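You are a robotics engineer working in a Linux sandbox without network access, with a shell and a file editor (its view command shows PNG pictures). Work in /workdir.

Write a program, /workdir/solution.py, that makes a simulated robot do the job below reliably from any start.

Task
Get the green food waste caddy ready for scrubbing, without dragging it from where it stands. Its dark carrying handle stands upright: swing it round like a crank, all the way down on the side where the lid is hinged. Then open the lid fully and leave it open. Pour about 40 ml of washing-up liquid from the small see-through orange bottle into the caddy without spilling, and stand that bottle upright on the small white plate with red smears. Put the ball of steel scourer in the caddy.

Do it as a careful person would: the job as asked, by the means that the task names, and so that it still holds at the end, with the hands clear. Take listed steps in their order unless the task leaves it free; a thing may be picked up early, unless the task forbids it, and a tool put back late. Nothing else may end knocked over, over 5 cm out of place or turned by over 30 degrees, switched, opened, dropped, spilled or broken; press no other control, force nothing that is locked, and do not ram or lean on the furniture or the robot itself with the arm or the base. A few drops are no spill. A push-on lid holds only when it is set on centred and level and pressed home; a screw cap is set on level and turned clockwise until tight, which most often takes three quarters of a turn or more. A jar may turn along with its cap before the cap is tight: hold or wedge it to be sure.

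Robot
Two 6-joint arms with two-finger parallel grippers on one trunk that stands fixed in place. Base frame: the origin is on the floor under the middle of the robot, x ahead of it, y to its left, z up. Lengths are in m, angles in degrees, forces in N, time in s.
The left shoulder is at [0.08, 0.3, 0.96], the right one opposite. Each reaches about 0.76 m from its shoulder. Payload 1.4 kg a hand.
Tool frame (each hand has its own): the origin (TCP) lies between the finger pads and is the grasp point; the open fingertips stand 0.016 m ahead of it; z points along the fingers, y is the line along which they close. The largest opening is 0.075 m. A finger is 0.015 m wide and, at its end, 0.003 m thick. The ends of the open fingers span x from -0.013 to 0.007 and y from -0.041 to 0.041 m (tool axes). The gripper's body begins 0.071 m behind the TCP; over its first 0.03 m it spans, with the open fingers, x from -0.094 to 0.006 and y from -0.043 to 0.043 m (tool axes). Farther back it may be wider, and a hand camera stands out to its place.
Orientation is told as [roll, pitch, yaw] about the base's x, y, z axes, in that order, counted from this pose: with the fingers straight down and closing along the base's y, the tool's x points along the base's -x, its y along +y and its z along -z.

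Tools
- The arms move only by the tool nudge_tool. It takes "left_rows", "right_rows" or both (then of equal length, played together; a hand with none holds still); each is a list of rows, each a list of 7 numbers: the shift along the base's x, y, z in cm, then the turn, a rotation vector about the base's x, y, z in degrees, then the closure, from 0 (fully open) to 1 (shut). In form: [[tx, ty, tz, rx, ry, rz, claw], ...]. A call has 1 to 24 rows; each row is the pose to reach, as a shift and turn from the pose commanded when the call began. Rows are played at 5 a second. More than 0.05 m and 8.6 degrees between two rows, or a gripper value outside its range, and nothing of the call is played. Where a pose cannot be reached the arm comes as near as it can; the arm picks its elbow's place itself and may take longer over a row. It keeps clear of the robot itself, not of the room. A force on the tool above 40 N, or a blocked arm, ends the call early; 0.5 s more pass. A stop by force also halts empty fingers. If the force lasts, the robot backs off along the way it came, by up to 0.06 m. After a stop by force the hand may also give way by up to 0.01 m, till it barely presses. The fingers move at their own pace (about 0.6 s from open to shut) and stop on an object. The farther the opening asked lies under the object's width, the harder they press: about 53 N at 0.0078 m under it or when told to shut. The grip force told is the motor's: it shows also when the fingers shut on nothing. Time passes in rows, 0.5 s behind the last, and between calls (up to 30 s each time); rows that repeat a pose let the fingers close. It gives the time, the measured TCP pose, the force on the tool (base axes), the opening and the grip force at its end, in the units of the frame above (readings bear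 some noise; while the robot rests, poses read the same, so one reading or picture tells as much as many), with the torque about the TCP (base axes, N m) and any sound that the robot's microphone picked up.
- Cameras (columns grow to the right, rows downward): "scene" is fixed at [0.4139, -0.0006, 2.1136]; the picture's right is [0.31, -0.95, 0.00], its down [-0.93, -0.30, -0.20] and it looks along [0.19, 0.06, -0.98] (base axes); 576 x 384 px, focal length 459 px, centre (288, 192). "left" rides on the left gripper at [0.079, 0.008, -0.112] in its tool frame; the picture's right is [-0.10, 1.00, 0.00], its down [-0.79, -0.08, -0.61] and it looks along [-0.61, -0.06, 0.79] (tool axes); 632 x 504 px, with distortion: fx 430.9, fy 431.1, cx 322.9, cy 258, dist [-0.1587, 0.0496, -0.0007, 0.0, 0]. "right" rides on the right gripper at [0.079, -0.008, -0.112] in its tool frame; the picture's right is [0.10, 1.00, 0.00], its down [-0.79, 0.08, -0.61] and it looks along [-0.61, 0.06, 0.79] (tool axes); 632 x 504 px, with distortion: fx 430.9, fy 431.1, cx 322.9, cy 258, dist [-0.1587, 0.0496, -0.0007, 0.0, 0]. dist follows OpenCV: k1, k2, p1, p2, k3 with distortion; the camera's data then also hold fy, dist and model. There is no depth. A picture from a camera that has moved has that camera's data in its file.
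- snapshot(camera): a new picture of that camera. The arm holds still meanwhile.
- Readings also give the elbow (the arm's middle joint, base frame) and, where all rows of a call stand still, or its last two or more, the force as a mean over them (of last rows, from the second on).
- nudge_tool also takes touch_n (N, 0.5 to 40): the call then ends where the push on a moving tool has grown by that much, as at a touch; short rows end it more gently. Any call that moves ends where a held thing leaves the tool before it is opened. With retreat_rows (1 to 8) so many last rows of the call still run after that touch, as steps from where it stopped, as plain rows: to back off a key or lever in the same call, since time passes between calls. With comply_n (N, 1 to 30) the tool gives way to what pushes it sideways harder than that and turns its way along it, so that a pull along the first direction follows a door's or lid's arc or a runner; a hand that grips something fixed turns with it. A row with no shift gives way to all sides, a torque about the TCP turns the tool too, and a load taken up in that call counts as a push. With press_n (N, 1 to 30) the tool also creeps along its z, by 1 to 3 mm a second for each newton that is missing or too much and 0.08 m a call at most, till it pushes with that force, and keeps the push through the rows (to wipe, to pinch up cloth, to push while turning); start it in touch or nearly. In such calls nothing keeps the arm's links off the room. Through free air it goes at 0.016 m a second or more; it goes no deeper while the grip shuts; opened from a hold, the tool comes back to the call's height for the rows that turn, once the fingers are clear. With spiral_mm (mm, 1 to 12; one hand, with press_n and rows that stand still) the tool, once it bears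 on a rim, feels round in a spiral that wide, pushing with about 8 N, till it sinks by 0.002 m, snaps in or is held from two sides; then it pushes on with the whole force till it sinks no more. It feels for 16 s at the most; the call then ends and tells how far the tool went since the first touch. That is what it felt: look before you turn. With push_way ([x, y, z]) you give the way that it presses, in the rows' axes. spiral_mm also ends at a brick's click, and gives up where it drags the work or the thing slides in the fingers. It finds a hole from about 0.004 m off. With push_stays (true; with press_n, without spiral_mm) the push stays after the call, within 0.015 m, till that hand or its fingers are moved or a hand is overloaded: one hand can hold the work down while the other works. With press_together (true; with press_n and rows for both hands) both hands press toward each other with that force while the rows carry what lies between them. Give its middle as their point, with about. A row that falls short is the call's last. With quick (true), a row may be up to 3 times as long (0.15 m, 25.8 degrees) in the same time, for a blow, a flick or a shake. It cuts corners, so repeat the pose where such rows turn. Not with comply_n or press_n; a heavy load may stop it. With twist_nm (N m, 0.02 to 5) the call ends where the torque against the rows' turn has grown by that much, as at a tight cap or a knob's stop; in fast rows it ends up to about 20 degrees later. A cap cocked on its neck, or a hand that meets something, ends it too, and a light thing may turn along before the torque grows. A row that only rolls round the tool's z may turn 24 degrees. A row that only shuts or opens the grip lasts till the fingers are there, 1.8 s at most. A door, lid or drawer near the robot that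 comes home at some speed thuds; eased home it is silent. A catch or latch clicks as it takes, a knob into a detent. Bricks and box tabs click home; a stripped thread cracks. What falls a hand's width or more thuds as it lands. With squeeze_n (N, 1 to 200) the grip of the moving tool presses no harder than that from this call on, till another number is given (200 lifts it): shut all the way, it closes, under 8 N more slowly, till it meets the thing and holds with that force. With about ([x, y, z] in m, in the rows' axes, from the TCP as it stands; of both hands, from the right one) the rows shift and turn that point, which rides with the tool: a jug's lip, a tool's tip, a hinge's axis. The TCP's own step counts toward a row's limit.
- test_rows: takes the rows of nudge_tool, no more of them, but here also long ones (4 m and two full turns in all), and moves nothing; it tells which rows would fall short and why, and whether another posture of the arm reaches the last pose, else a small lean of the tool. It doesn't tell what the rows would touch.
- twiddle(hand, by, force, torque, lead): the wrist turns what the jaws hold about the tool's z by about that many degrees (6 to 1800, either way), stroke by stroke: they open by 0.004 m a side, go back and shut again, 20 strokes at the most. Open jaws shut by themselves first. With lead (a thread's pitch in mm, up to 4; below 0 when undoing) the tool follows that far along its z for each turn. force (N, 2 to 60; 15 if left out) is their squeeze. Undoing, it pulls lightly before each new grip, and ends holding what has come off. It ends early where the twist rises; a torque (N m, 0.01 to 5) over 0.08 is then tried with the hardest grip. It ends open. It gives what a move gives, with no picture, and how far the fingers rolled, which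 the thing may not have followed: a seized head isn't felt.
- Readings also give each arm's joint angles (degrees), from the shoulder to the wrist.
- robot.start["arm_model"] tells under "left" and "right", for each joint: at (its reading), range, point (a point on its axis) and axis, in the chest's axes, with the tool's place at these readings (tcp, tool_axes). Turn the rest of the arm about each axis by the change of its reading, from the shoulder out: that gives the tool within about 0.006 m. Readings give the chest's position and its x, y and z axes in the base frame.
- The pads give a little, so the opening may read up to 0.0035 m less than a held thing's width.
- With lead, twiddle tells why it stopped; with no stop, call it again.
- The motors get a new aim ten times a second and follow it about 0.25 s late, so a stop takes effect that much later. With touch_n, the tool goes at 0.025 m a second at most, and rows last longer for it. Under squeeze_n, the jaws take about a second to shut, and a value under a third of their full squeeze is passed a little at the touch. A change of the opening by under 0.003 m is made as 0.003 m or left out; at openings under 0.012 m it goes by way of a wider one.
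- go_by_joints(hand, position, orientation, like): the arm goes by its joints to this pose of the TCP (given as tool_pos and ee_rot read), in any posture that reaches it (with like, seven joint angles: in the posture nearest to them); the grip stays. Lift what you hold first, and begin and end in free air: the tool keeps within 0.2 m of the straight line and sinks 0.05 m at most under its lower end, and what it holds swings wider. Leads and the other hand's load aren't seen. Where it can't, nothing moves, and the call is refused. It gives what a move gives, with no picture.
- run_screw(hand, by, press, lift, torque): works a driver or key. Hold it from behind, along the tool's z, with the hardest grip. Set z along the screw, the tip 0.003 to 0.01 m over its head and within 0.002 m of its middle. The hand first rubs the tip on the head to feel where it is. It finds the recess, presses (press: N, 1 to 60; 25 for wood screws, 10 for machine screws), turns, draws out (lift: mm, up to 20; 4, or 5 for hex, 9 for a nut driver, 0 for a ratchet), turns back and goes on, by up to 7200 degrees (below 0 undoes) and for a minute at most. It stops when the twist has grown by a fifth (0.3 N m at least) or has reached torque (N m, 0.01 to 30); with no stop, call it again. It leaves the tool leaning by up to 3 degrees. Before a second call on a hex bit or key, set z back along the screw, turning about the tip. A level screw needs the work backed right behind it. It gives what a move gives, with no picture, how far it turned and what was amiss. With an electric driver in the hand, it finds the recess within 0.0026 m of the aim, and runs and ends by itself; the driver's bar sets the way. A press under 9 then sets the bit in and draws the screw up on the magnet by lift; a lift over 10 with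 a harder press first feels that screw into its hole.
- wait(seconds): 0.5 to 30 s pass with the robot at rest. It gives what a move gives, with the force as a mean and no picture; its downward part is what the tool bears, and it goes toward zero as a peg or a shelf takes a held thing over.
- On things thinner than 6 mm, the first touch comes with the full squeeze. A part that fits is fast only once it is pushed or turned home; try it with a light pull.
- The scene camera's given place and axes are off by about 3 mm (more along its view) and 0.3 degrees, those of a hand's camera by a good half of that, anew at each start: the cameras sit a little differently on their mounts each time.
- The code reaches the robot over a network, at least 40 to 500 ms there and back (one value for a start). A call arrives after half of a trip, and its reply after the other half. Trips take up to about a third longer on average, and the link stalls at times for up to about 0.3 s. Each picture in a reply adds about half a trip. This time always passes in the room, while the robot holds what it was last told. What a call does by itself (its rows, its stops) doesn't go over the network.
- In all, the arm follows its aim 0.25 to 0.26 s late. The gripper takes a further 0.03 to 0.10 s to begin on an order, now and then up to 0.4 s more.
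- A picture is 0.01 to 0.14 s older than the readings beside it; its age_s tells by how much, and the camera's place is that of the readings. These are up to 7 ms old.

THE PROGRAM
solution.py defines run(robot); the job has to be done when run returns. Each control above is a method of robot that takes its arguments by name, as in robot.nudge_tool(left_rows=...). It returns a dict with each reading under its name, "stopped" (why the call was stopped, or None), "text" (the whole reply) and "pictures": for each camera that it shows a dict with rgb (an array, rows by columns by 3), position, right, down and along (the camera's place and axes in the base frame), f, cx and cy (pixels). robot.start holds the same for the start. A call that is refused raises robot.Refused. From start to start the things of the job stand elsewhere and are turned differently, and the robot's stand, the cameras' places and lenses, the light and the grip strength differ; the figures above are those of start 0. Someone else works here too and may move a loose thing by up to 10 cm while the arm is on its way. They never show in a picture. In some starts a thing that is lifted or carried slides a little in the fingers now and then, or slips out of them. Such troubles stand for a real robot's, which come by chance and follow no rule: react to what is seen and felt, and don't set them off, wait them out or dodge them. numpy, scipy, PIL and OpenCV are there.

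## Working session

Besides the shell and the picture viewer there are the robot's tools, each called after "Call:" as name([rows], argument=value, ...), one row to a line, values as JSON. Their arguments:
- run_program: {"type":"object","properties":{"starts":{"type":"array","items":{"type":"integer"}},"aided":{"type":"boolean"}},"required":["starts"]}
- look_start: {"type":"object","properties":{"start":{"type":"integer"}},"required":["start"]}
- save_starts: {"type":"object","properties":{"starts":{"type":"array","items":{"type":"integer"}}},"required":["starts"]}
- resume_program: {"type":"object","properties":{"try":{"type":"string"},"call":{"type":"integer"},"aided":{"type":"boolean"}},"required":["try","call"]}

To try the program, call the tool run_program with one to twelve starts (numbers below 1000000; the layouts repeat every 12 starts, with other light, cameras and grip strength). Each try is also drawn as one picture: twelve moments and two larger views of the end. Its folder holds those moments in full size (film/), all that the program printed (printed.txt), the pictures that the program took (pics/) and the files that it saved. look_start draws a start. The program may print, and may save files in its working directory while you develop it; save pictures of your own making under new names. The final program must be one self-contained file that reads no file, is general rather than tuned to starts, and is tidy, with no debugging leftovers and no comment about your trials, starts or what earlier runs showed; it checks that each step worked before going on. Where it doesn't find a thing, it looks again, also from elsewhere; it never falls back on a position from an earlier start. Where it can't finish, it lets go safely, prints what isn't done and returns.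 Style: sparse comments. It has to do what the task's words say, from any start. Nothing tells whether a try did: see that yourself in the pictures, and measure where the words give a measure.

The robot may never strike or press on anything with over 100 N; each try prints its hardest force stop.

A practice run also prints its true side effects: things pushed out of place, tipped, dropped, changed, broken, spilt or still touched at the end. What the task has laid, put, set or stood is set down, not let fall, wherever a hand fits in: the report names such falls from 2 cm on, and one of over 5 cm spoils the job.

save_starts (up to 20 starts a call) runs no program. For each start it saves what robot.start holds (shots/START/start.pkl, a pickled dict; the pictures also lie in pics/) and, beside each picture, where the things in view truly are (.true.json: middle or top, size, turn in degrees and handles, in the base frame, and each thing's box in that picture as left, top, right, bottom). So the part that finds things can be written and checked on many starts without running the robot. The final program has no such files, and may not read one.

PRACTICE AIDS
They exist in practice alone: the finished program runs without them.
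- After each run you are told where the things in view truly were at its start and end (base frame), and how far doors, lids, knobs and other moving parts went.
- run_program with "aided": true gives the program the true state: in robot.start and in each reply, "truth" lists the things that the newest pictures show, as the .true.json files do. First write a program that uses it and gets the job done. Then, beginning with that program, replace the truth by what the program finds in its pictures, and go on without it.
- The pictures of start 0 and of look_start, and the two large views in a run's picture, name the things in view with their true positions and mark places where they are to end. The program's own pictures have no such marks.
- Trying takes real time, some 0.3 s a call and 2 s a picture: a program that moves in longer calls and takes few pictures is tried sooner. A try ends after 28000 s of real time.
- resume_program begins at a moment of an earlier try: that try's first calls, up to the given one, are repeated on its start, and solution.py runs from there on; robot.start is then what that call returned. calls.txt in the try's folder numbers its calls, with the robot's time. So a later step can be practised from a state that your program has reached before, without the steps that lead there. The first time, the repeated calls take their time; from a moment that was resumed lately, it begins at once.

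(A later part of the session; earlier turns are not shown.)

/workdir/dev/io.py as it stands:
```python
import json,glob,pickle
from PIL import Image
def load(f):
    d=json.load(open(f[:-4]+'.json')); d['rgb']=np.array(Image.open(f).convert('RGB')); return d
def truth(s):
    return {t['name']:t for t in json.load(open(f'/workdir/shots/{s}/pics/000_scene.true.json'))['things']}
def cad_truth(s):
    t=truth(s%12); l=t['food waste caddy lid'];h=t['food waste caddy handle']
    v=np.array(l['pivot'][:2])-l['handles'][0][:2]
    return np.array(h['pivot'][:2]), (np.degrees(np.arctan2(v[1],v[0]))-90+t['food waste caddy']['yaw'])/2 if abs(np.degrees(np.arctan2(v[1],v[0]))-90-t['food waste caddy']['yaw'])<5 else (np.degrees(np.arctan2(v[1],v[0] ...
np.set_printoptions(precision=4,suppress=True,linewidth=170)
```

```bash
cd /workdir && cat src/d_ways.py
```

```text
# ---------------------------------------------------------------- families of paths

AIM_LO, AIM_HI = [-85, -10, -115], [85, 80, 115]
FORK = 0.05
HOOK_STEPS = [(0.2, -4), (0.17, -3), (0.143, -2.8), (0.1428, 7), (0.134, 8), (0.134, 20), (0.134, 32), (0.122, 37),
              (0.122, 52), (0.122, 67), (0.122, 82), (0.122, 99), (0.135, 85), (0.17, 72)]
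PINCH_STEPS = [(0.05, 0), (0.015, 0), (0, 0), (0, 12), (0, 25), (0, 40), (0, 55), (0, 70), (0, 85), (0, 101), (0.02, 101), (0.05, 101)]


def blend(x, t):
    """Tool axes along a path, from two or more sets of angles that lie evenly over t = 0 to 1."""
    keys = x.reshape(len(x), -1, 3)
    n = keys.shape[1]
    weights = np.maximum(0, 1 - np.abs(np.clip(t, 0, 1)[:, None] * (n - 1) - np.arange(n)))
    return aim(weights @ keys), np.abs(np.diff(keys, axis=1)).sum((1, 2)) / 1000


def fork_plan(world, hand, end):
    """Half-open fingers go astride the handle and take it round."""
    turns = np.interp(np.arange(11), [2, 8], [world.handle, end])
    back = np.r_[0.075, 0.04, np.zeros(7), 0.03, 0.065]
    T = world.axes @ swing(turns)
    stations = [-1, -0.75, -0.62, 0.62, 0.75, 1]

    def way(x):
        def spot(s):
            return vec(np.interp(s, stations, [-0.0916, -0.0916, -0.08, 0.08, 0.0916, 0.0916]), 0,
                       np.interp(s, stations, [0.06, 0.09, 0.1013, 0.1013, 0.09, 0.06]))[:, None]

        R, wander = blend(x[:, 1:], (np.arange(11) - 2) / 6)
        along = apply(T, spot(x[:, 0] + 0.05) - spot(x[:, 0] - 0.05))
        p = world.place(PIVOT) + apply(T, spot(x[:, 0])) - R[..., 2] * (back - 0.005)[:, None]
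        skew = 90 - np.abs(90 - angle(R[..., 1], T[..., 1]))
        slant = np.abs(90 - angle(R[..., 2], along))
        return p, R, np.maximum((skew - 15) / 22, (slant - 30) / 22), wander

    plan = Plan(world, hand, way, [-1] + 2 * AIM_LO, [1] + 2 * AIM_HI, hand_balls(hand, FORK),
                near={"handle": 0.006, "body": 0.01, "lid": 0.01}, handle=turns)
    plan.turns = turns
    return plan


def hook_plan(world, hand):
    """The lower fingertip of the open hand goes under the lid's tab, lifts, slips farther in and swings the lid over."""
    radius, lift = np.array(HOOK_STEPS).T
    lid = np.maximum.accumulate(np.maximum(lift, 0))
    spots = HINGE + apply(swing(lift), vec(0, -radius, 0))
    inward = world.axes[:, 1]

    def way(x):
        R, wander = blend(x[:, 1:], (lid - 8) / 91)
        lower = -np.sign(R[:, 0, 2, 1])
        tip = vec(np.where(R[:, 0, :, 0] @ inward > 0, 0.0065, -0.005), lower * OPEN / 2, 0.016)
        p = world.place(spots + vec(x[:, :1], 0, 0)) - apply(R, tip[:, None])
        p[:, [0, -1]] -= 0.02 * R[..., 2][:, [0, -1]]
        face = (-lower[:, None] * R[:, 0, :, 1]) @ world.axes
        slope, cant = np.degrees(np.arctan2(face[:, 1], face[:, 2])), np.degrees(np.arcsin(np.abs(face[:, 0])))
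        return p, R, np.maximum((np.abs(slope - 20) - 2) / 7, (cant - 6) / 14)[:, None], wander + 3 * np.abs(x[:, 0])

    plan = cheapest(Plan(world, hand, way, [-0.024, -85, -10, lo] + 2 * [-85, -10, min(lo, -30)], [0.024, 85, 40, hi] + 2 * [85, 80, max(hi, 30)],
                         hand_balls(hand, OPEN), near={"lid": -0.003, "body": 0.0, "handle": 0.012}, lid=lid)
                    for lo, hi in ((-115, -55), (55, 115)))
    plan.tip = (world.place(spots[2] + [plan.x[0], 0, 0]) - plan.p[2]) @ plan.R[2]
    plan.lid = lid
    return plan


def pinch_plan(world, hand, side):
    """Shut fingers bear on one short side of the lid and go round with it; the other hand does so on the other side."""
    away, lid = np.array(PINCH_STEPS).T
    inward = -side * world.axes[:, 0]

    def way(x):
        R, wander = blend(x[:, 1:], lid / lid[-1])
        toward = inward @ R
        spots = world.place(HINGE + apply(swing(lid), vec(side * (0.0833 + away), -x[:, :1], 0.005)))
        p = spots - apply(R, [0.0007, 0, 0.016]) - np.multiply.outer(np.abs(toward) @ [0.0057, 0.002, 0], inward)
        p[:, [0, -1]] -= 0.015 * R[..., 2][:, [0, -1]]
        lean = -np.degrees(np.arcsin(toward[:, 0, 0]))
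        upright = np.maximum((np.abs(lean - 8) - 4) / 10, (angle(R[:, 0, :, 0], -UP) - 20) / 20)
        return p, R, np.maximum((angle(R[..., 2], inward) - 45) / 30, upright[:, None]), 3 * wander + 10 * np.abs(x[:, 0] - 0.085)

    plan = Plan(world, hand, way, [0.04] + 2 * [-85, -10, -40], [0.095] + 2 * [85, 60, 40], hand_balls(hand, 0),
                near={"lid": -0.002, "body": -0.001, "handle": 0.008}, lid=lid)
    plan.inward, plan.lid = inward, lid
    return plan


def push_plan(world, hand):
    """Shut fingertips push a lid over that stands part open."""
    radius, lift = np.array([(0.19, world.lid - 25), (0.125, world.lid - 18), (0.125, world.lid), (0.125, world.lid / 2 + 50),
                             (0.125, 100), (0.135, 85), (0.18, 72)]).T
    spots = world.place(HINGE + apply(swing(lift), vec(0, -radius, 0)))

    def way(x):
        R, wander = blend(x[:, 1:], np.linspace(-0.5, 1.5, len(lift)))
        return spots + x[:, :1, None] * world.axes[:, 0] - 0.016 * R[..., 2], R, 0, wander + 3 * np.abs(x[:, 0])

    return Plan(world, hand, way, [-0.05] + 2 * AIM_LO, [0.05] + 2 * AIM_HI, hand_balls(hand, 0),
                near={"lid": -0.004}, lid=np.maximum.accumulate(np.maximum(lift, world.lid)))


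class Hold:
    """Where the bottle's foot and axes are in the tool frame."""

    def __init__(self, foot, axes, gauged=False):
        self.foot, self.axes, self.gauged = foot, axes, gauged
        self.lip = foot + LIP * axes[:, 2]
        self.by_neck = -foot @ axes[:, 2] > 0.11

    def tool(self, foot, axes):
        R = axes @ flip(self.axes)
        return foot - apply(R, self.foot), R

    def balls(self, hand):
        return np.vstack([hand_balls(hand, 0.067), np.c_[self.foot + BOTTLE_BALLS[:, :3] @ self.axes.T, BOTTLE_BALLS[:, 3]]])


USUAL_HOLD = Hold(-0.066 * UP @ aim([0, 20, 0]), aim([0, 20, 0]).T)


def grip_plan(world, hand, by_neck=False):
    """The open hand comes at the bottle from the side, takes it by its body or its neck and lifts it."""
    at = world.things["bottle"]

    def way(x):
        yaw, dip, height, depth, rise = x.T[..., None]
        back, up = np.array([0.1, 0.06, 0.025, 0, 0]), np.array([1, 0.3, 0.05, 0, 0]) * rise + [0, 0, 0, 0, 0.055]
        p = at + vec(0, 0, height + up) - heading(yaw) * (back + depth)[..., None]
        R = aim(vec(yaw + 0 * back, dip, 0))
        return p, R, 0, (np.abs(dip - 20) / 100 + np.abs(height - 0.066) * 10 + np.abs(depth) * 20 + np.abs(yaw) / 400 + rise)[:, 0]

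    lo, hi = ([-85, -10, 0.126, -0.004, 0], [85, 25, 0.13, 0.006, 0.06]) if by_neck else ([-85, 10, 0.056, -0.004, 0], [85, 24, 0.084, 0.006, 0.06])
    plan = Plan(world, hand, way, lo, hi, hand_balls(hand, OPEN), near={"bottle": -0.002, "plate": -0.012, "counter": -0.012}, want=0.024)
    R = plan.R[3]
    plan.hold = Hold((at - plan.p[3]) @ R, R.T @ spin(plan.x[0] * UP))
    return plan


def pour_poses(world, hold, x, tilts, last):
    """The bottle tilts with its lip over the opening; the lip comes lower as the tilt nears `last`."""
    yaw, twist, dx, dy, height, slope = x.T[..., None]
    axes = spin(vec(0, 0, yaw - twist)) @ spin(vec(0, tilts, 0)) @ spin(vec(0, 0, twist))
    lip = world.place(vec(dx, dy, 0.158 + height + slope * np.maximum(last - tilts, 0))) - 0.008 * heading(yaw - twist)
    return hold.tool(lip - 0.139 * axes[..., 2], axes)


def pour_plan(world, hand, hold, first, last):
    def way(x):
        p, R = pour_poses(world, hold, x, np.linspace(first, last + 5, 6), last)
        stream = hold.foot + 0.149 * hold.axes[:, 2] - np.multiply.outer([0, 0.03, 0.065], R[:, -1, 2])
        wets = (0.0175 - (stream @ [-0.477, 0, 0.879] + 0.0054).min(0)) / 0.011
        misses = (rounded(x[:, 2], x[:, 3], 0.073, 0.06, 0.034) + 0.048 + 0.1 * (x[:, 4] - 0.09)) / 0.024
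        return p, R, np.maximum(wets, misses)[:, None], 4 * x[:, 4] + 8 * np.hypot(x[:, 2], x[:, 3]) + np.abs(np.abs(x[:, 1]) - 90) / 200

    return cheapest(Plan(world, hand, way, [-110, lo, -0.045, -0.035, 0.03, 0], [110, hi, 0.045, 0.035, 0.16, 0.003], hold.balls(hand), want=0.024)
                    for lo, hi in ((-160, -20), (20, 160)))


def right_plan(world, hand, hold, p, R):
    """From a tilted pose the bottle comes upright nearby."""
    foot, t = p + R @ hold.foot, np.linspace(0, 1, 6)[:, None]

    def way(x):
        q, S = hold.tool(foot + x[:, :3], spin(vec(0, 0, x[:, 3] + angles_of(R)[0])))
        return p + t * (q - p)[:, None], spin(t * rotvec(S @ R.T)[:, None]) @ R, 0, 3 * np.linalg.norm(q - p, axis=1) + np.abs(x[:, 3]) / 200

    return Plan(world, hand, way, [-0.15, -0.15, -0.1, -40], [0.15, 0.15, 0.1, 40], hold.balls(hand), want=0.03)


def stand_plan(world, hand, hold, at):
    """The upright bottle comes down on a spot, and the open hand backs off it."""
    def way(x):
        yaw, rise = x.T[..., None]
        back, up = np.array([0, 0, 0.025, 0.055, 0.1]), np.array([0, 0, 0.05, 0.3, 1]) * rise + [0.06, 0, 0, 0, 0]
        p, R = hold.tool(at + vec(0, 0, up) - heading(yaw) * back[:, None], spin(vec(0, 0, yaw + 0 * back)))
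        return p, R, 0, np.abs(x[:, 0]) / 400 + x[:, 1]

    return Plan(world, hand, way, [-85, 0], [85, 0.08], hand_balls(hand, OPEN), near={"plate": -0.012, "counter": -0.012}, want=0.024)


def free_spot(world, holds, near):
    """A place on the counter, among the things on it, that each (hand, hold) can get at."""
    known = np.array([world.origin, near] + [at for name, at in world.things.items() if name != "canister"])
    spots = vec(*np.meshgrid(*(np.linspace(lo, hi, 18) for lo, hi in zip(known.min(0)[:2], known.max(0)[:2]))), TOP).reshape(-1, 3)
    room = world.distances(spots[:, None] + np.outer([0.01, 0.06, 0.11, 0.16], UP))
    spots = spots[np.min([d for name, d in room.items() if name != "counter"], (0, 2)) > 0.056]
    yaw, back = np.arange(-80.0, 81, 8)[:, None], np.array([0, 0.05, 0.1])
    worst = np.zeros(len(spots))
    for hand, hold in holds:
        p, R = hold.tool(spots[:, None, None] - heading(yaw) * back[:, None] + np.outer(back ** 2, 3 * UP), spin(vec(0, 0, yaw + 0 * back)))
        R = np.broadcast_to(R, p.shape + (3,))
        lack = world.lack(hand, p.reshape(-1, 3, 3), R.reshape(-1, 3, 3, 3), hand_balls(hand, OPEN), {"plate": -0.012, "counter": -0.012})
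        worst = np.maximum(worst, lack.max(1).reshape(len(spots), -1).min(1))
    if not (worst < 1).any():
        raise Failed("there is no free spot for the bottle")
    return spots[np.argmin(worst + np.linalg.norm(spots - near, axis=1))]


def pick_plan(world, hand, at):
    """The open hand comes down on the scourer along its fingers."""
    def way(x):
        R = aim(vec(x[:, :1] + np.zeros(4), x[:, 1:2], 0))
        p = at + 0.008 * UP - (R[..., 2] + x[:, 2, None, None] * -UP) * np.array([0.075, 0.035, 0, 0])[:, None] + vec(0, 0, [0, 0, 0, 0.03])
        return p, R, 0, np.abs(x[:, 1] - 60) / 100 + np.abs(x[:, 2]) / 5

    return Plan(world, hand, way, [-85, 35, -0.5], [85, 80, 0.5], hand_balls(hand, OPEN), near={"counter": -0.004, "scourer": -0.004}, want=0.024)


def scourer_balls(hand, gap):
    return np.vstack([hand_balls(hand, gap), [0.002, 0, 0.008, 0.031]])


def drop_plan(world, hand):
    """The scourer is taken as deep into the caddy as the hand can go."""
    def way(x):
        R = aim(x[:, None, :3] + np.zeros((3, 1)))
        p = world.place(x[:, None, 3:6]) + np.array([1, 0.5, 0])[:, None] * (0.045 * UP - x[:, 6, None, None] * R[..., 2])
        return p - 0.008 * R[..., 2], R, 0, 10 * (x[:, 5] - 0.12) + 10 * np.hypot(x[:, 3], x[:, 4]) + np.abs(x[:, 2]) / 300

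    return Plan(world, hand, way, [-85, 0, -100, -0.025, -0.015, 0.12, 0], [85, 80, 100, 0.025, 0.015, 0.23, 0.06],
                scourer_balls(hand, OPEN), near={"body": 0.016}, want=0.024)


def view_plan(world, hand, target, distance):
    """A pose whose camera has the target in free sight, under the fingertips."""
    def way(x):
        R = aim(vec(x[:, :1], x[:, 1:2], 0))
        ray = aim(vec(x[:, :1], x[:, 1:2] - 37.7 + 16, 0))[..., 2]
        return target - x[:, 2, None, None] * ray - apply(R, LENS), R, 0, (np.abs(x[:, 0] + 40 * SIDE[hand]) + np.abs(x[:, 1] - 58)) / 100 + 3 * x[:, 2]

    return Plan(world, hand, way, [-85, 30, distance], [85, 75, distance + 0.15], hand_balls(hand, OPEN), want=0.05)


def escape_plan(world, hand, p, R, balls, liked=0.0):
    """A short straight move out of a tight place."""
    def way(x):
        return p + x[:, None] * np.linspace(0.25, 1, 4)[:, None], np.broadcast_to(R, (len(x), 4, 3, 3)), 0, 6 * np.linalg.norm(x - liked, axis=1)

    return Plan(world, hand, way, [-0.07, -0.07, -0.02], [0.07, 0.07, 0.07], balls)


def route(world, hand, start, goal, balls, hold=None):
    """Poses from start to goal, round whatever is in the way; a held bottle tilts no more than at either end."""
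    ends = np.array([np.r_[p, angles_of(R)] for p, R in (start, goal)])
    t = np.linspace(0, 1, 25)
    bumps = np.maximum(0, 1 - np.abs(3 * t[:, None] - [1, 2]))

    def poses(x):
        s = ends[0] + t[:, None] * (ends[1] - ends[0]) + bumps @ x.reshape(-1, 2, 6)
        return s[..., :3], aim(s[..., 3:])

    def judge(x):
        p, R = poses(x)
        lack = world.lack(hand, p, R, balls, want=0.036)
        for k, at_end in zip((0, -1), tight):
            lack = lack - at_end * np.maximum(0, 1 - np.linalg.norm(p - p[:, k, None], axis=-1) / 0.08) / 2
        if hold:
            tilt = angle(R @ hold.axes[:, 2], UP)
            lack = np.maximum(lack, (tilt - max(25, tilt[0, 0], tilt[0, -1])) / 6)
        steps = np.linalg.norm(np.diff(p, axis=1), axis=-1)
        detour = np.abs(x.reshape(-1, 2, 6)[..., 3:]).sum((1, 2))
        lack = np.maximum(lack, 0)
        return lack[:, 1:-1].max(1), 0.3 * lack.mean(1) + steps.sum(1) + detour / 1000

    def cost(x):
        lack, length = judge(x)
        return lack + 2 * np.maximum(lack - 0.7, 0) + length

    x = np.zeros(12)
    tight = world.lack(hand, *poses(x[None]), balls, want=0.036)[0, [0, -1]]
    for scale in (0.4, 1, 1):
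        if judge(x[None])[0][0] < (0.3 if scale < 1 else 0.7):
            break
        span = scale * np.array(2 * [0.2, 0.2, 0.2, 50, 35, 50])
        x = search(cost, -span, span, x, size=120)[0]
    if judge(x[None])[0][0] > 1:
        raise Failed("no free way for the %s hand" % hand)
    return list(zip(*(a[0, 1:] for a in poses(x[None]))))
```

```bash
cd /workdir && cat src/e_rig.py src/f_eye.py
```

```text
# ---------------------------------------------------------------- motion

ARM_DOUBT = np.diag(np.square([0.5, 0.6, 0.8, 2.6, 1.5, 2.3, 0.005, 0.005, 0.002]))
POSE_DOUBT = np.diag(np.square([0.004, 0.004, 0.004, 0.9, 0.9, 0.9]))
GIVE = np.array([0, 90, 90, 730, 730, 4500])


class Rig:
    """Moves the hands to true poses.

    A hand lies off its reading by the `bias` of its joints, learnt from pictures, and by a `local` rest that holds for
    the place where it is; `slack` is how it trails its command.
    """

    def __init__(self, robot):
        self.robot, self.now = robot, robot.start
        self.world = World()
        self.cmd = {hand: self.read(hand) for hand in SIDE}
        self.claw = {hand: 0.0 for hand in SIDE}
        self.bias = {hand: np.zeros(9) for hand in SIDE}
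        self.doubt = {hand: ARM_DOUBT for hand in SIDE}
        self.local = {hand: np.zeros(6) for hand in SIDE}
        self.slack = {hand: np.zeros(6) for hand in SIDE}
        self.mount, self.holds = {}, {}
        self.parked, self.sighted = set(), set()

    def read(self, hand):
        R = Rot.from_euler("xyz", self.now[hand + "_ee_rot"], degrees=True).as_matrix() @ np.diag([-1.0, 1, -1])
        return np.array(self.now[hand + "_tool_pos"], float), R

    def error(self, hand, p, R):
        return levers(hand, p, R) @ self.bias[hand] + self.local[hand]

    def true_pose(self, hand, p, R):
        error = self.error(hand, p, R)
        return p + error[:3], spin(error[3:]) @ R

    def pose(self, hand):
        return self.true_pose(hand, *self.read(hand))

    def gap(self, hand):
        return float(self.now[hand + "_finger_gap"])

    def grasps(self, hand):
        return self.claw[hand] == 1 and self.gap(hand) > 0.012

    def balls(self, hand):
        if hand in self.holds:
            return self.holds[hand].balls(hand)
        return (scourer_balls if self.grasps(hand) else hand_balls)(hand, self.gap(hand))

    def wait(self, seconds):
        self.now = self.robot.wait(seconds=float(np.clip(seconds, 0.5, 30)))

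    def picture(self, camera):
        pic = self.robot.snapshot(camera=camera)["pictures"][camera]
        if camera == "scene":
            return View(pic)
        if camera not in self.mount:
            self.mount[camera] = mount_of(hand_view(pic, camera, self.gap(camera), 0, lambda *pose: pose), self.gap(camera))
        return hand_view(pic, camera, self.gap(camera), self.mount[camera], lambda *pose: self.true_pose(camera, *pose))

    def pose_doubt(self, hand):
        L = levers(hand, *self.read(hand))
        return L @ self.doubt[hand] @ L.T + POSE_DOUBT

    def correct(self, hand, view, fit):
        """Takes a fit of something whose place is known as a measure of where the hand truly is."""
        (p, R), (p0, R0) = view.tool, view.read
        turn = spin(-fit.x[3:6])
        error = np.r_[p - turn @ fit.x[:3] - p0, rotvec(turn @ R @ R0.T)]
        L = levers(hand, p0, R0)
        if hand not in self.sighted:
            gain = self.doubt[hand] @ L.T @ np.linalg.inv(L @ self.doubt[hand] @ L.T + POSE_DOUBT + fit.doubt[:6, :6])
            self.bias[hand] = self.bias[hand] + gain @ (error - L @ self.bias[hand])
            self.doubt[hand] = 0.95 * (self.doubt[hand] - gain @ L @ self.doubt[hand]) + 0.05 * ARM_DOUBT
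            self.sighted.add(hand)
        self.local[hand] = error - L @ self.bias[hand]

    def sag(self, hand, p, R):
        """How the joints give under the bottle's weight."""
        L = levers(hand, p, R)[:, :6]
        return -L @ (GIVE * L[2]) * (hand in self.holds)

    def command_for(self, hand, p, R):
        """The command for a true pose; if that is out of reach, the hand leans about its fingertips."""
        error = self.error(hand, p, R)
        off = self.slack[hand] - self.sag(hand, p, R) - self.error(hand, p - error[:3], spin(-error[3:]) @ R)
        p, R = p + off[:3], spin(off[3:]) @ R
        if reach(hand, p, R)[0] > 0.7:
            return p, R
        tries = np.random.default_rng(0).normal(size=(3000, 6)) * np.linspace(0.1, 6, 3000)[:, None]
        Rs = spin(tries[:, 3:]) @ R
        ps = p + 0.016 * (R[:, 2] - Rs[..., 2]) + tries[:, :3] * 0.0006
        size = np.linalg.norm(tries * [2, 2, 2, 1, 1, 1], axis=1)
        k = np.argmin(size + 30 * np.maximum(0.7 - reach(hand, ps, Rs)[0], 0))
        return ps[k], Rs[k]

    def play(self, rows, **options):
        """Plays commanded poses; False if the robot stopped early."""
        for first in range(0, len(next(iter(rows.values()))), 24):
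            args = {}
            for hand, poses in rows.items():
                p0, R0 = self.cmd[hand]
                part = poses[first:first + 24]
                args[hand + "_rows"] = [[*map(float, 100 * (p - p0)), *map(float, rotvec(R @ R0.T)), self.claw[hand]] for p, R in part]
                self.cmd[hand] = part[-1]
            self.now = self.robot.nudge_tool(**args, **options)
            if self.now["stopped"] or "out of reach" in self.now["text"]:
                for hand in rows:
                    self.cmd[hand], self.slack[hand] = self.read(hand), np.zeros(6)
                return False
        return True

    def follow(self, paths, step=0.02, turn=6.0, **options):
        """Takes the hands through true poses, in rows of at most `step` m and `turn` degrees."""
        goals = {hand: [self.cmd[hand]] + [self.command_for(hand, p, R) for p, R in poses] for hand, poses in paths.items()}
        legs = {hand: np.array([np.r_[b[0] - a[0], rotvec(b[1] @ a[1].T)] for a, b in zip(g, g[1:])]) for hand, g in goals.items()}
        effort = np.max([np.maximum(np.linalg.norm(d[:, :3], axis=1) / step, np.linalg.norm(d[:, 3:], axis=1) / turn) for d in legs.values()], 0)
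        done = np.r_[0, np.cumsum(effort + 1e-6)]
        at = np.interp(np.linspace(0, done[-1], int(done[-1]) + 2)[1:], done, np.arange(len(done)))
        leg = np.minimum(at.astype(int), len(effort) - 1)
        self.parked -= set(paths)
        return self.play({hand: [(goals[hand][k][0] + f * legs[hand][k, :3], spin(f * legs[hand][k, 3:]) @ goals[hand][k][1])
                                 for k, f in zip(leg, at - leg)] for hand in paths}, **options)

    def move(self, paths, **options):
        if not self.follow(paths, **options):
            raise Failed("a move was stopped: %s" % (self.now["stopped"] or "out of reach"))

    def settle(self, goals, point=(0, 0, 0.016), within=0.001, tries=3):
        """Takes up the slack till a point of each hand is where it should be."""
        for _ in range(tries):
            late = {}
            for hand, (p, R) in goals.items():
                q, S = self.pose(hand)
                miss, twist = p - q + (R - S) @ point, rotvec(R @ S.T)
                twist = twist * 0.7 * (np.linalg.norm(twist) > 2)
                if np.linalg.norm(miss) > within or twist.any():
                    self.slack[hand] += np.r_[np.clip(miss, -0.012, 0.012), np.clip(twist, -3, 3)]
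                    self.slack[hand] = np.clip(self.slack[hand], -np.repeat([0.03, 6], 3), np.repeat([0.03, 6], 3))
                    late[hand] = [(p, R)]
            if not late:
                return
            self.move(late, step=0.01)

    def goto(self, hand, pose, step=0.015, **options):
        self.move({hand: [pose]}, step=step)
        self.settle({hand: pose}, **options)

    def grip(self, hand, gap, force=None):
        self.claw[hand] = float(1 - gap / OPEN)
        self.play({hand: [self.cmd[hand]] * 3}, **({"squeeze_n": force} if force else {}))

    def mind_arms(self):
        for hand in SIDE:
            p, R = self.pose(hand)
            _, elbow, wrist, joint, _ = reach(hand, p, R)
            self.world.arms[hand] = np.array([[*(p - 0.015 * R[:, 2]), 0.045], [*(p + R @ [-0.044, 0, -0.08]), 0.085], [*(p + R @ LENS), 0.025],
                                              [*joint, 0.08], [*wrist, 0.06], [*(wrist + elbow) / 2, 0.07]])

    def travel(self, hand, goal):
        self.mind_arms()
        balls, hold = self.balls(hand), self.holds.get(hand)
        p, R = self.pose(hand)
        if self.world.lack(hand, p[None, None], R[None, None], balls, want=0.02)[0, 0] > 1:
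            self.move({hand: escape_plan(self.world, hand, p, R, balls).poses()}, step=0.012)
        start = self.pose(hand)
        path = route(self.world, hand, start, goal, balls, hold)
        carried = self.slack[hand] - self.local[hand]
        self.local[hand], self.slack[hand] = np.zeros(6), np.zeros(6)
        self.sighted.discard(hand)
        fade = np.linspace(1, 0, len(path))[:, None] ** 2 * carried
        self.move({hand: [(p + off[:3], spin(off[3:]) @ R) for (p, R), off in zip(path, fade)]}, step=0.022 if hold else 0.035, turn=5.0 if hold else 7.0)

    def rest_pose(self, hand):
        if hand in self.holds:
            return self.holds[hand].tool(np.array([0.38, 0.42 * SIDE[hand], 1.05]), spin(15 * SIDE[hand] * UP))
        return np.array([0.24, 0.3 * SIDE[hand], 1.13]), aim([-25 * SIDE[hand], 47, 0])

    def park(self, *hands):
        for hand in hands:
            if hand not in self.parked:
                self.travel(hand, self.rest_pose(hand))
                self.parked.add(hand)
        self.mind_arms()

    def rise(self):
        """Up from beside the counter's edge to the rest poses."""
        paths = {}
        for hand in SIDE:
            x, y, z = self.read(hand)[0]
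            paths[hand] = [(np.array([min(x, 0.29), y, max(z, 1.0)]), aim([0, 85, 0])), self.rest_pose(hand)]
        self.move(paths, step=0.03, turn=7.0)
        self.parked = set(SIDE)
        self.mind_arms()


# ---------------------------------------------------------------- keeping track of things

FINDERS = {"plate": find_plate, "bottle": find_bottle, "scourer": find_scourer, "canister": find_canister}
STATES = [(0, 0), (22, 0), (-22, 0), (-HANDLE_DOWN, 0), (HANDLE_DOWN, 0), (HANDLE_DOWN, 72), (HANDLE_DOWN, 90), (HANDLE_DOWN, LID_OPEN)]
PLATE_WELL = 0.007 * UP


class Watcher(Rig):
    def sight(self, hand, view, shape, pose, own, spread):
        """Lays a shape onto a picture of the hand's camera and corrects the hand's pose by it; None if it isn't there."""
        if hand in self.holds:
            hold, (p, R) = self.holds[hand], view.tool
            view.covers.append(p + (hold.foot + np.vstack([ROUND * 0.036, ROUND * 0.036 + 0.12 * UP]) @ hold.axes.T) @ R.T)
        fresh = hand not in self.sighted
        doubt = block_diag(self.pose_doubt(hand) if fresh else POSE_DOUBT, np.diag(np.square(spread) + 1e-14))
        fit = None
        for sigmas in ((COARSE, (48, 36) + COARSE, FINE) if fresh else (FINE, COARSE)):
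            fit = best(filter(None, [fit, Fit(view, shape, pose, doubt, sigmas, own, view.tool[0])]))
            if fit.support > 0.62:
                break
        if fit.support > 0.42 and fit.hits.sum() > 20 and fit.surprise < 7:
            self.correct(hand, view, fit)
            return fit

    def sight_caddy(self, hand, handle=1.0, lid=0.0, needed=True):
        """`handle` and `lid` are how far each may be off its supposed angle."""
        world = self.world
        fit = self.sight(hand, self.picture(hand), caddy_shape, (world.origin, world.axes), (world.handle, world.lid), (handle, lid))
        if needed and not fit:
            raise Failed("the caddy is not where it was")
        return fit

    def sight_bottle(self, hand, needed=True):
        view, at = self.picture(hand), self.world.things["bottle"]
        fit = self.sight(hand, view, bottle_seen(view, at), (at, np.eye(3)), [0.075], [0.02])
        if needed and not fit:
            raise Failed("the bottle is not where it was")
        return fit

    def check_caddy(self):
        """An arm only hides green: if there is any where the last survey saw none, the caddy has moved."""
        scene = self.picture("scene")
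        fresh = np.argwhere(green_mask(scene, 0.16) > self.was_green)[:, ::-1]
        far = 0.24 * scene.f / np.linalg.norm(self.world.origin - scene.at)
        if (np.linalg.norm(fresh - scene.pixels(self.world.origin + 0.15 * UP), axis=1) < far).sum() > 40:
            raise Failed("the caddy is not where it was")

    def lookouts(self, target):
        """Pictures of a place from the free hands, first from where they rest, then from nearer."""
        hands = [hand for hand in SIDE if not self.grasps(hand)]
        for hand in hands:
            self.park(hand)
            yield self.picture(hand)
        for hand in hands:
            plan = view_plan(self.world, hand, target, 0.3)
            if plan.lack < 1:
                self.travel(hand, plan.poses()[0])
                view = self.picture(hand)
                self.park(hand)
                yield view

    def locate_caddy(self, scene):
        world = self.world

        def state(p, R):
            return best(Fit(scene, caddy_shape, (p, R), [0.005, 0.005, 0, 0, 0, 2, 6, 6], DISTANT, own, p) for own in STATES)

        fit = None if world.origin is None else state(world.origin, world.axes)
        if not fit or fit.support < 0.6:
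            ways = find_caddy(scene, world.handle, world.lid)
            for view in () if ways else self.lookouts(np.array([0.58, 0.03, TOP + 0.1])):
                ways = find_caddy(view, world.handle, world.lid)
                if ways:
                    break
            if not ways:
                raise Failed("the caddy is not to be seen")
            margin = ways[0].evidence - ways[1].evidence
            if world.origin is None:
                world.origin, world.axes = ways[0].p, ways[0].R
            for view in self.lookouts(ways[0].p + 0.15 * UP) if margin < 7 else ():
                a, b = (Fit(view, lambda: caddy_shape(world.handle, world.lid), (way.p, way.R), [0.012] * 3 + [3] * 3, (36,) + COARSE, pivot=view.tool[0]) for way in ways)
                margin += (a.evidence - b.evidence) / 2 * (max(a.support, b.support) > 0.5)
                if abs(margin) > 7:
                    break
            way = ways[int(margin < 0)]
            fit = best(filter(None, [fit, state(way.p, way.R)]))
        if np.linalg.norm(fit.p - world.origin) > 0.002 or np.linalg.norm(rotvec(fit.R @ world.axes.T)) > 1:
            world.origin, world.axes = fit.p, fit.R
        world.handle, world.lid = np.clip(fit.own, [-HANDLE_DOWN, 0], [HANDLE_DOWN, LID_OPEN]) * (np.abs(fit.own) > 12)

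    def spy(self, name, view, *where):
        """Looks for a loose thing outside the caddy and notes its place."""
        world = self.world
        view.solids = [] if world.origin is None else [world.place(np.vstack(BODY))]
        at = FINDERS[name](view, *where)
        view.solids = []
        if at is not None:
            on_plate = name == "bottle" and np.linalg.norm(at - world.things.get("plate", 0)) < 0.08
            world.things[name] = at + on_plate * PLATE_WELL
        return at is not None

    def glance(self):
        """Notes where the scene camera shows the loose things, and which it doesn't show."""
        scene = self.picture("scene")
        self.unseen = {name for name in FINDERS if name == "bottle" and self.holds or not self.spy(name, scene)}
        return scene

    def survey(self):
        self.park(*SIDE)
        world, scene = self.world, self.glance()
        self.was_green = cv2.dilate(green_mask(scene, 0.07), np.ones((5, 5), np.uint8))
        if world.clutter is None:
            world.clutter = world.things.get("bottle")
        self.locate_caddy(scene)
        world.back = max(world.origin[0] + 0.15, -1 if world.clutter is None else world.clutter[0] + 0.1)

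    def seek(self, name):
        """Whether a thing is to be seen: if the last survey missed it, the hands look for it."""
        world = self.world
        if name not in self.unseen:
            return True
        target = world.things.get(name, world.origin + [0, 0.22 if name == "scourer" else -0.25, 0])
        return any(self.spy(name, view) for view in self.lookouts(target))

    def locate(self, name):
        if not self.seek(name):
            raise Failed("the %s is not to be seen" % name)
        return self.world.things[name]

    def gauge(self, hand):
        """Notes how the bottle sits in the hand; gives how much is in it, and the turn that makes its seeming axes the true ones."""
        for _ in range(3):
            view = self.picture(hand)
            fit, (p, R) = held_bottle(view, self.holds[hand]), view.tool
            if fit.support > 0.45:
                self.holds[hand], up = Hold((fit.p - p) @ R, R.T @ fit.R, gauged=True), upward(*fit.own[1:])
                return volume(fit.own[0], up), spin(np.degrees(np.cross(fit.R @ up, UP)))
            self.wait(3)
        raise Failed("the level in the bottle is not to be seen")
```

```bash
cd /workdir && cat dev/dbg.py dev/r2.py dev/all.py dev/g3.py; ls runs
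```

```text
from PIL import Image
import time
np.set_printoptions(suppress=True, precision=1, linewidth=220)
MM = np.array([1e3, 1e3, 1e3, 1, 1, 1])
_n = [0]
def save_fit(view, fit, tag):
    im = (255 * (np.clip(view.img, 0, 255) / 255) ** .7).astype(np.uint8)
    if fit is not None and hasattr(fit, "px"):
        for a, k in zip(fit.px, fit.hits): cv2.circle(im, tuple(int(q) for q in np.round(a)), 1, (255, 0, 0) if k > .3 else (0, 0, 255), -1)
    _n[0] += 1
    Image.fromarray(im[::-1, ::-1] if view.covers else im).save("fit%03d_%s.jpg" % (_n[0], tag), quality=88)
_best = best
_last = [None, None]
def best(fits):
    f = _best(fits); _last[0] = f; return f
_pic = Rig.picture
def picture(self, camera):
    _last[1] = _pic(self, camera); return _last[1]
Rig.picture = picture
_sight = Watcher.sight
def sight(self, hand, view, shape, *a, **k):
    if shape is not caddy_shape: shape.__name__ = "bot"
    r = _sight(self, hand, view, shape, *a, **k); f = _last[0]; save_fit(_last[1], f, hand[0] + shape.__name__[:3])
    print("#%d t%.0f %s %s %s sup %.2f n %d surp %.1f x %s own %s sd %s" % (_n[0], self.now["time_s"], hand[0], shape.__name__[:3], "ok" if r else "NO", f.support, len(f.hits), f.surprise, f.x[:6] * MM, f.own * (1e3 if len(f.own) == 1 else 1), 1e3 * np.sqrt(np.diag(f.doubt))[:3]))
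    return r
Watcher.sight = sight
_held = [None]; _hb = held_bottle
def held_bottle(*a):
    _held[0] = _hb(*a); return _held[0]
_gauge = Watcher.gauge
def gauge(self, hand):
    try: return _gauge(self, hand)
    finally:
        f = _held[0]; save_fit(_last[1], f, hand[0] + "gau")
        print("#%d t%.0f gauge sup %.2f tcp %s lev %.1f ml %.1f tilt %.1f (thought %.1f) gap %.1f" % (_n[0], self.now["time_s"], f.support, np.r_[1e3 * (f.pivot - f.p) @ f.R, np.degrees(np.arcsin(-f.R[:, 2] @ _last[1].tool[1][:, 2]))], 1e3 * f.own[0], volume(f.own[0], upward(*f.own[1:])), angle(upward(*f.own[1:]), UP), angle(f.R[:, 2], UP), 1e3 * self.gap(hand)))
Watcher.gauge = gauge
_glance = Watcher.glance
def glance(self):
    r = _glance(self)
    print("  glance", {k[:3]: (1e3 * v[:2]).round().astype(int).tolist() for k, v in self.world.things.items() if k not in self.unseen})
    return r
Watcher.glance = glance
_survey = Watcher.survey
def survey(self, *a):
    try: _survey(self, *a)
    finally:
        w = self.world; f = _last[0]; save_fit(_last[1], f, "scene")
        print("#%d t%.0f survey sup %.2f cad %s yaw %.1f own %s" % (_n[0], self.now["time_s"], f.support, 1e3 * w.origin[:2], rotvec(w.axes)[2], f.own))
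Watcher.survey = survey
_cheap = cheapest
def cheapest(plans):
    p = _cheap(plans); return p
_init = Plan.__init__
def init(self, world, hand, way, *a, **k):
    _init(self, world, hand, way, *a, **k); self.name = way.__qualname__.split(".")[0]
    PLANS.append("%s %s %.2f" % (self.name[:-5], hand[0], self.lack))
PLANS = []
Plan.__init__ = init
_travel = Rig.travel
def travel(self, hand, *a, **k):
    if PLANS: print("plans:", "; ".join(PLANS)); PLANS.clear()
    _travel(self, hand, *a, **k)
Rig.travel = travel
_play = Rig.play
def play(self, rows, **o):
    r = _play(self, rows, **o)
    if not r: print("STOP t%.0f" % self.now["time_s"], (self.now["stopped"] or "")[:90], [l for l in self.now["text"].split("\n") if "reach" in l])
    if self.now.get("heard"): print("heard t%.0f" % self.now["time_s"], self.now["heard"])
    return r
Rig.play = play

import builtins
_log = open("log.txt", "w")
_short = []
def print(*a):
    line = " ".join(str(x) for x in a); _log.write(line + "\n"); _log.flush()
    if line.startswith(("Trouble", "Not done", "About")): builtins.print(line)

import pickle, os
def probe(self, hand, lean, what):
    true = [t.get("tilt") for t in self.now.get("truth") or [] if t["name"].startswith("washing")]
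    print("  probe true", true, "seeming %.1f leaned %.1f" % (self.tilt(hand), self.tilt(hand, lean)), what if isinstance(what, str) else "course " + " ".join("%.1f/%.1f" % c for c in what))
Job.probe = probe
class Spy:
    def __init__(self, robot, job): self.r, self.job, self.n, self.states = robot, job, 0, {}; self.start, self.Refused = robot.start, robot.Refused
    def __getattr__(self, name):
        def call(**k):
            d = {a: b for a, b in self.job.__dict__.items() if a not in ("robot", "now", "world", "holds", "was_green")}
            self.states[self.n + 1] = pickle.dumps((d, self.job.world.__dict__, {h: (v.foot, v.axes, v.gauged) for h, v in self.job.holds.items()}))
            r = getattr(self.r, name)(**k); self.n += 1
            if name != "snapshot":
                hs = [h for h in SIDE if h + "_rows" in k]
                _calls.write("%d %.1f %s %s\n" % (self.n, r["time_s"], name, " ".join("%s n%d cmd %s %s read %s %s F %s gap %.1f" % (h[0], len(k[h + "_rows"]), (1e3 * self.job.cmd[h][0]).round(), angles_of(self.job.cmd[h][1]), (1e3 * np.array(r[h + "_tool_pos"])).round(), angles_of(Rot.from_euler("xyz", r[h + "_ee_rot"], degrees=True).as_matrix() @ np.diag([-1.0, 1, -1])), r[h + "_contact_force"], 1e3 * r[h + "_finger_gap"]) for h in hs)))
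            else: _calls.write("%d snap %s #%d\n" % (self.n, k["camera"], _n[0] + 1))
            _calls.flush()
            return r
        return call
_calls = open("moves.txt", "w")
_jinit = Job.__init__
JOBS = []
def jinit(self, robot):
    _jinit(self, robot); self.robot = Spy(robot, self); JOBS.append(self)
Job.__init__ = jinit
def resume(robot, run, call):
    j = Job(robot); j.robot.n = call
    d, w, h = pickle.loads(pickle.load(open("/workdir/runs/%s/states.pkl" % run, "rb"))[call + 1 if RESUME_NEXT else call])
    cmd = pickle.loads(pickle.load(open("/workdir/runs/%s/states.pkl" % run, "rb"))[call])[0]
    j.__dict__.update(d); j.cmd, j.claw = cmd["cmd"], cmd["claw"]; j.world.__dict__.update(w); j.holds = {k: Hold(*v) for k, v in h.items()}
    j.was_green = np.ones((384, 576), np.uint8)
    return j
RESUME_NEXT = False
main = run
def run(robot):
    try: main(robot)
    finally: pickle.dump(JOBS[-1].robot.states, open("states.pkl", "wb"))
def main(robot):
    j = Job(robot); j.parked = set(SIDE); j.world.handle, j.world.lid = 94., 108.; j.mind_arms()
    j.work()
import sys,time,glob
exec(''.join(open(f).read() for f in sorted(glob.glob('/workdir/src/*.py'))))
exec(open('/workdir/dev/io.py').read())
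def thing(s,n): return np.array(truth(s%12)[{'bottle':'washing-up liquid bottle','plate':'side plate','scourer':'steel scourer'}[n]]['centre'])
def pics(run,cam): return sorted(glob.glob(f'/workdir/runs/{run}/pics/*{cam}.png'))
def overlay(v,fit,sc=1,rot=True,crop=None):
    im=cv2.resize(255*(np.clip(v.img,0,255)/255)**.7,None,fx=sc,fy=sc,interpolation=cv2.INTER_CUBIC).clip(0,255).astype(np.uint8)
    if fit is not None and hasattr(fit,'px'):
        for a,k in zip(fit.px,fit.hits): cv2.circle(im,tuple(int(q) for q in np.round((a+.5)*sc-.5)),1 if sc<2 else 2,(255,0,0) if k>.3 else (0,0,255),-1)
    if crop is not None:
        x,y,r=(int(q*sc) for q in crop); im=np.pad(im,((r,r),(r,r),(0,0)))[max(y,0):max(y,0)+2*r,max(x,0):max(x,0)+2*r]
    return im[::-1,::-1] if rot else im
def mont(ims,cols,name='m.png'):
    h=max(i.shape[0] for i in ims);w=max(i.shape[1] for i in ims); W=np.zeros((h*((len(ims)+cols-1)//cols),w*cols,3),np.uint8)
    for k,i in enumerate(ims): W[h*(k//cols):h*(k//cols)+i.shape[0],w*(k%cols):w*(k%cols)+i.shape[1]]=i
    Image.fromarray(W).save('/workdir/'+name)
exec(open('/workdir/dev/g2.py').read())
import re,pickle,os
def series(run):
    """gauge pictures of a run: (number, view, group of constant volume, fresh grip?)"""
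    snaps={}; cnt={}
    for l in open(f'/workdir/runs/{run}/moves.txt'):
        m=re.match(r'\d+ snap (\w+) #(\d+)',l)
        if m: c=m.group(1); cnt[c]=cnt.get(c,0)+1; snaps[c,int(m.group(2))]=pics(run,c)[cnt[c]]
    out=[]; g=0; fresh=True; mounts={}
    for l in open(f'/workdir/runs/{run}/log.txt'):
        if 'course' in l: g+=1
        if 'bot ok' in l: fresh=True
        m=re.match(r'#(\d+) t\d+ gauge.* gap ([\d.]+)',l)
        if m and float(m.group(2))>60:
            n=int(m.group(1)); hand=[h for h in SIDE if (h,n) in snaps][0]
            if hand not in mounts: mounts[hand]=mount_of(hv(pics(run,hand)[0],hand,.0749,0),.0749)
            out.append((n,hv(snaps[hand,n],hand,.0664,mounts[hand]),g,fresh)); fresh=False
    return out
def trial(runs,fn,verbose=True):
    for run in runs:
        line=[];last=0
        for n,v,g,fresh in series(run):
            if fresh: h=mk(.066,20)
            fit=fn(v,h); p,R=v.tool; h=Hold((fit.p - p) @ R, R.T @ fit.R, True); up=upward(*fit.own[1:3]); tl=angle(up,UP)>35
            t=1e3*(p-fit.p)@fit.R
            line.append(('| ' if g!=last else '')+('*' if fresh else '')+('(%.0f)'%volume(fit.own[0],up) if tl else '%.1f'%volume(fit.own[0],up))+('[%.1f %.1f %.0f]'%(t[0],t[2],np.degrees(np.arcsin(-fit.R[:,2]@R[:,2]))) if verbose else '')); last=g
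        print(run[-2:],' '.join(line),flush=True)
003_start0
004_start11
005_start11
006_start11
007_start11
008_start11
009_start11
010_start11
011_start11
012_start11
013_start11
014_start36
014_start37
014_start38
014_start39
014_start40
014_start41
014_start42
014_start43
014_start44
014_start45
014_start46
014_start47
015_start11
016_start11
017_start11
018_start11
019_start11
020_start48
020_start49
020_start50
020_start51
020_start54
020_start55
021_start48
022_start49
023_start52
023_start53
023_start56
023_start57
023_start58
```

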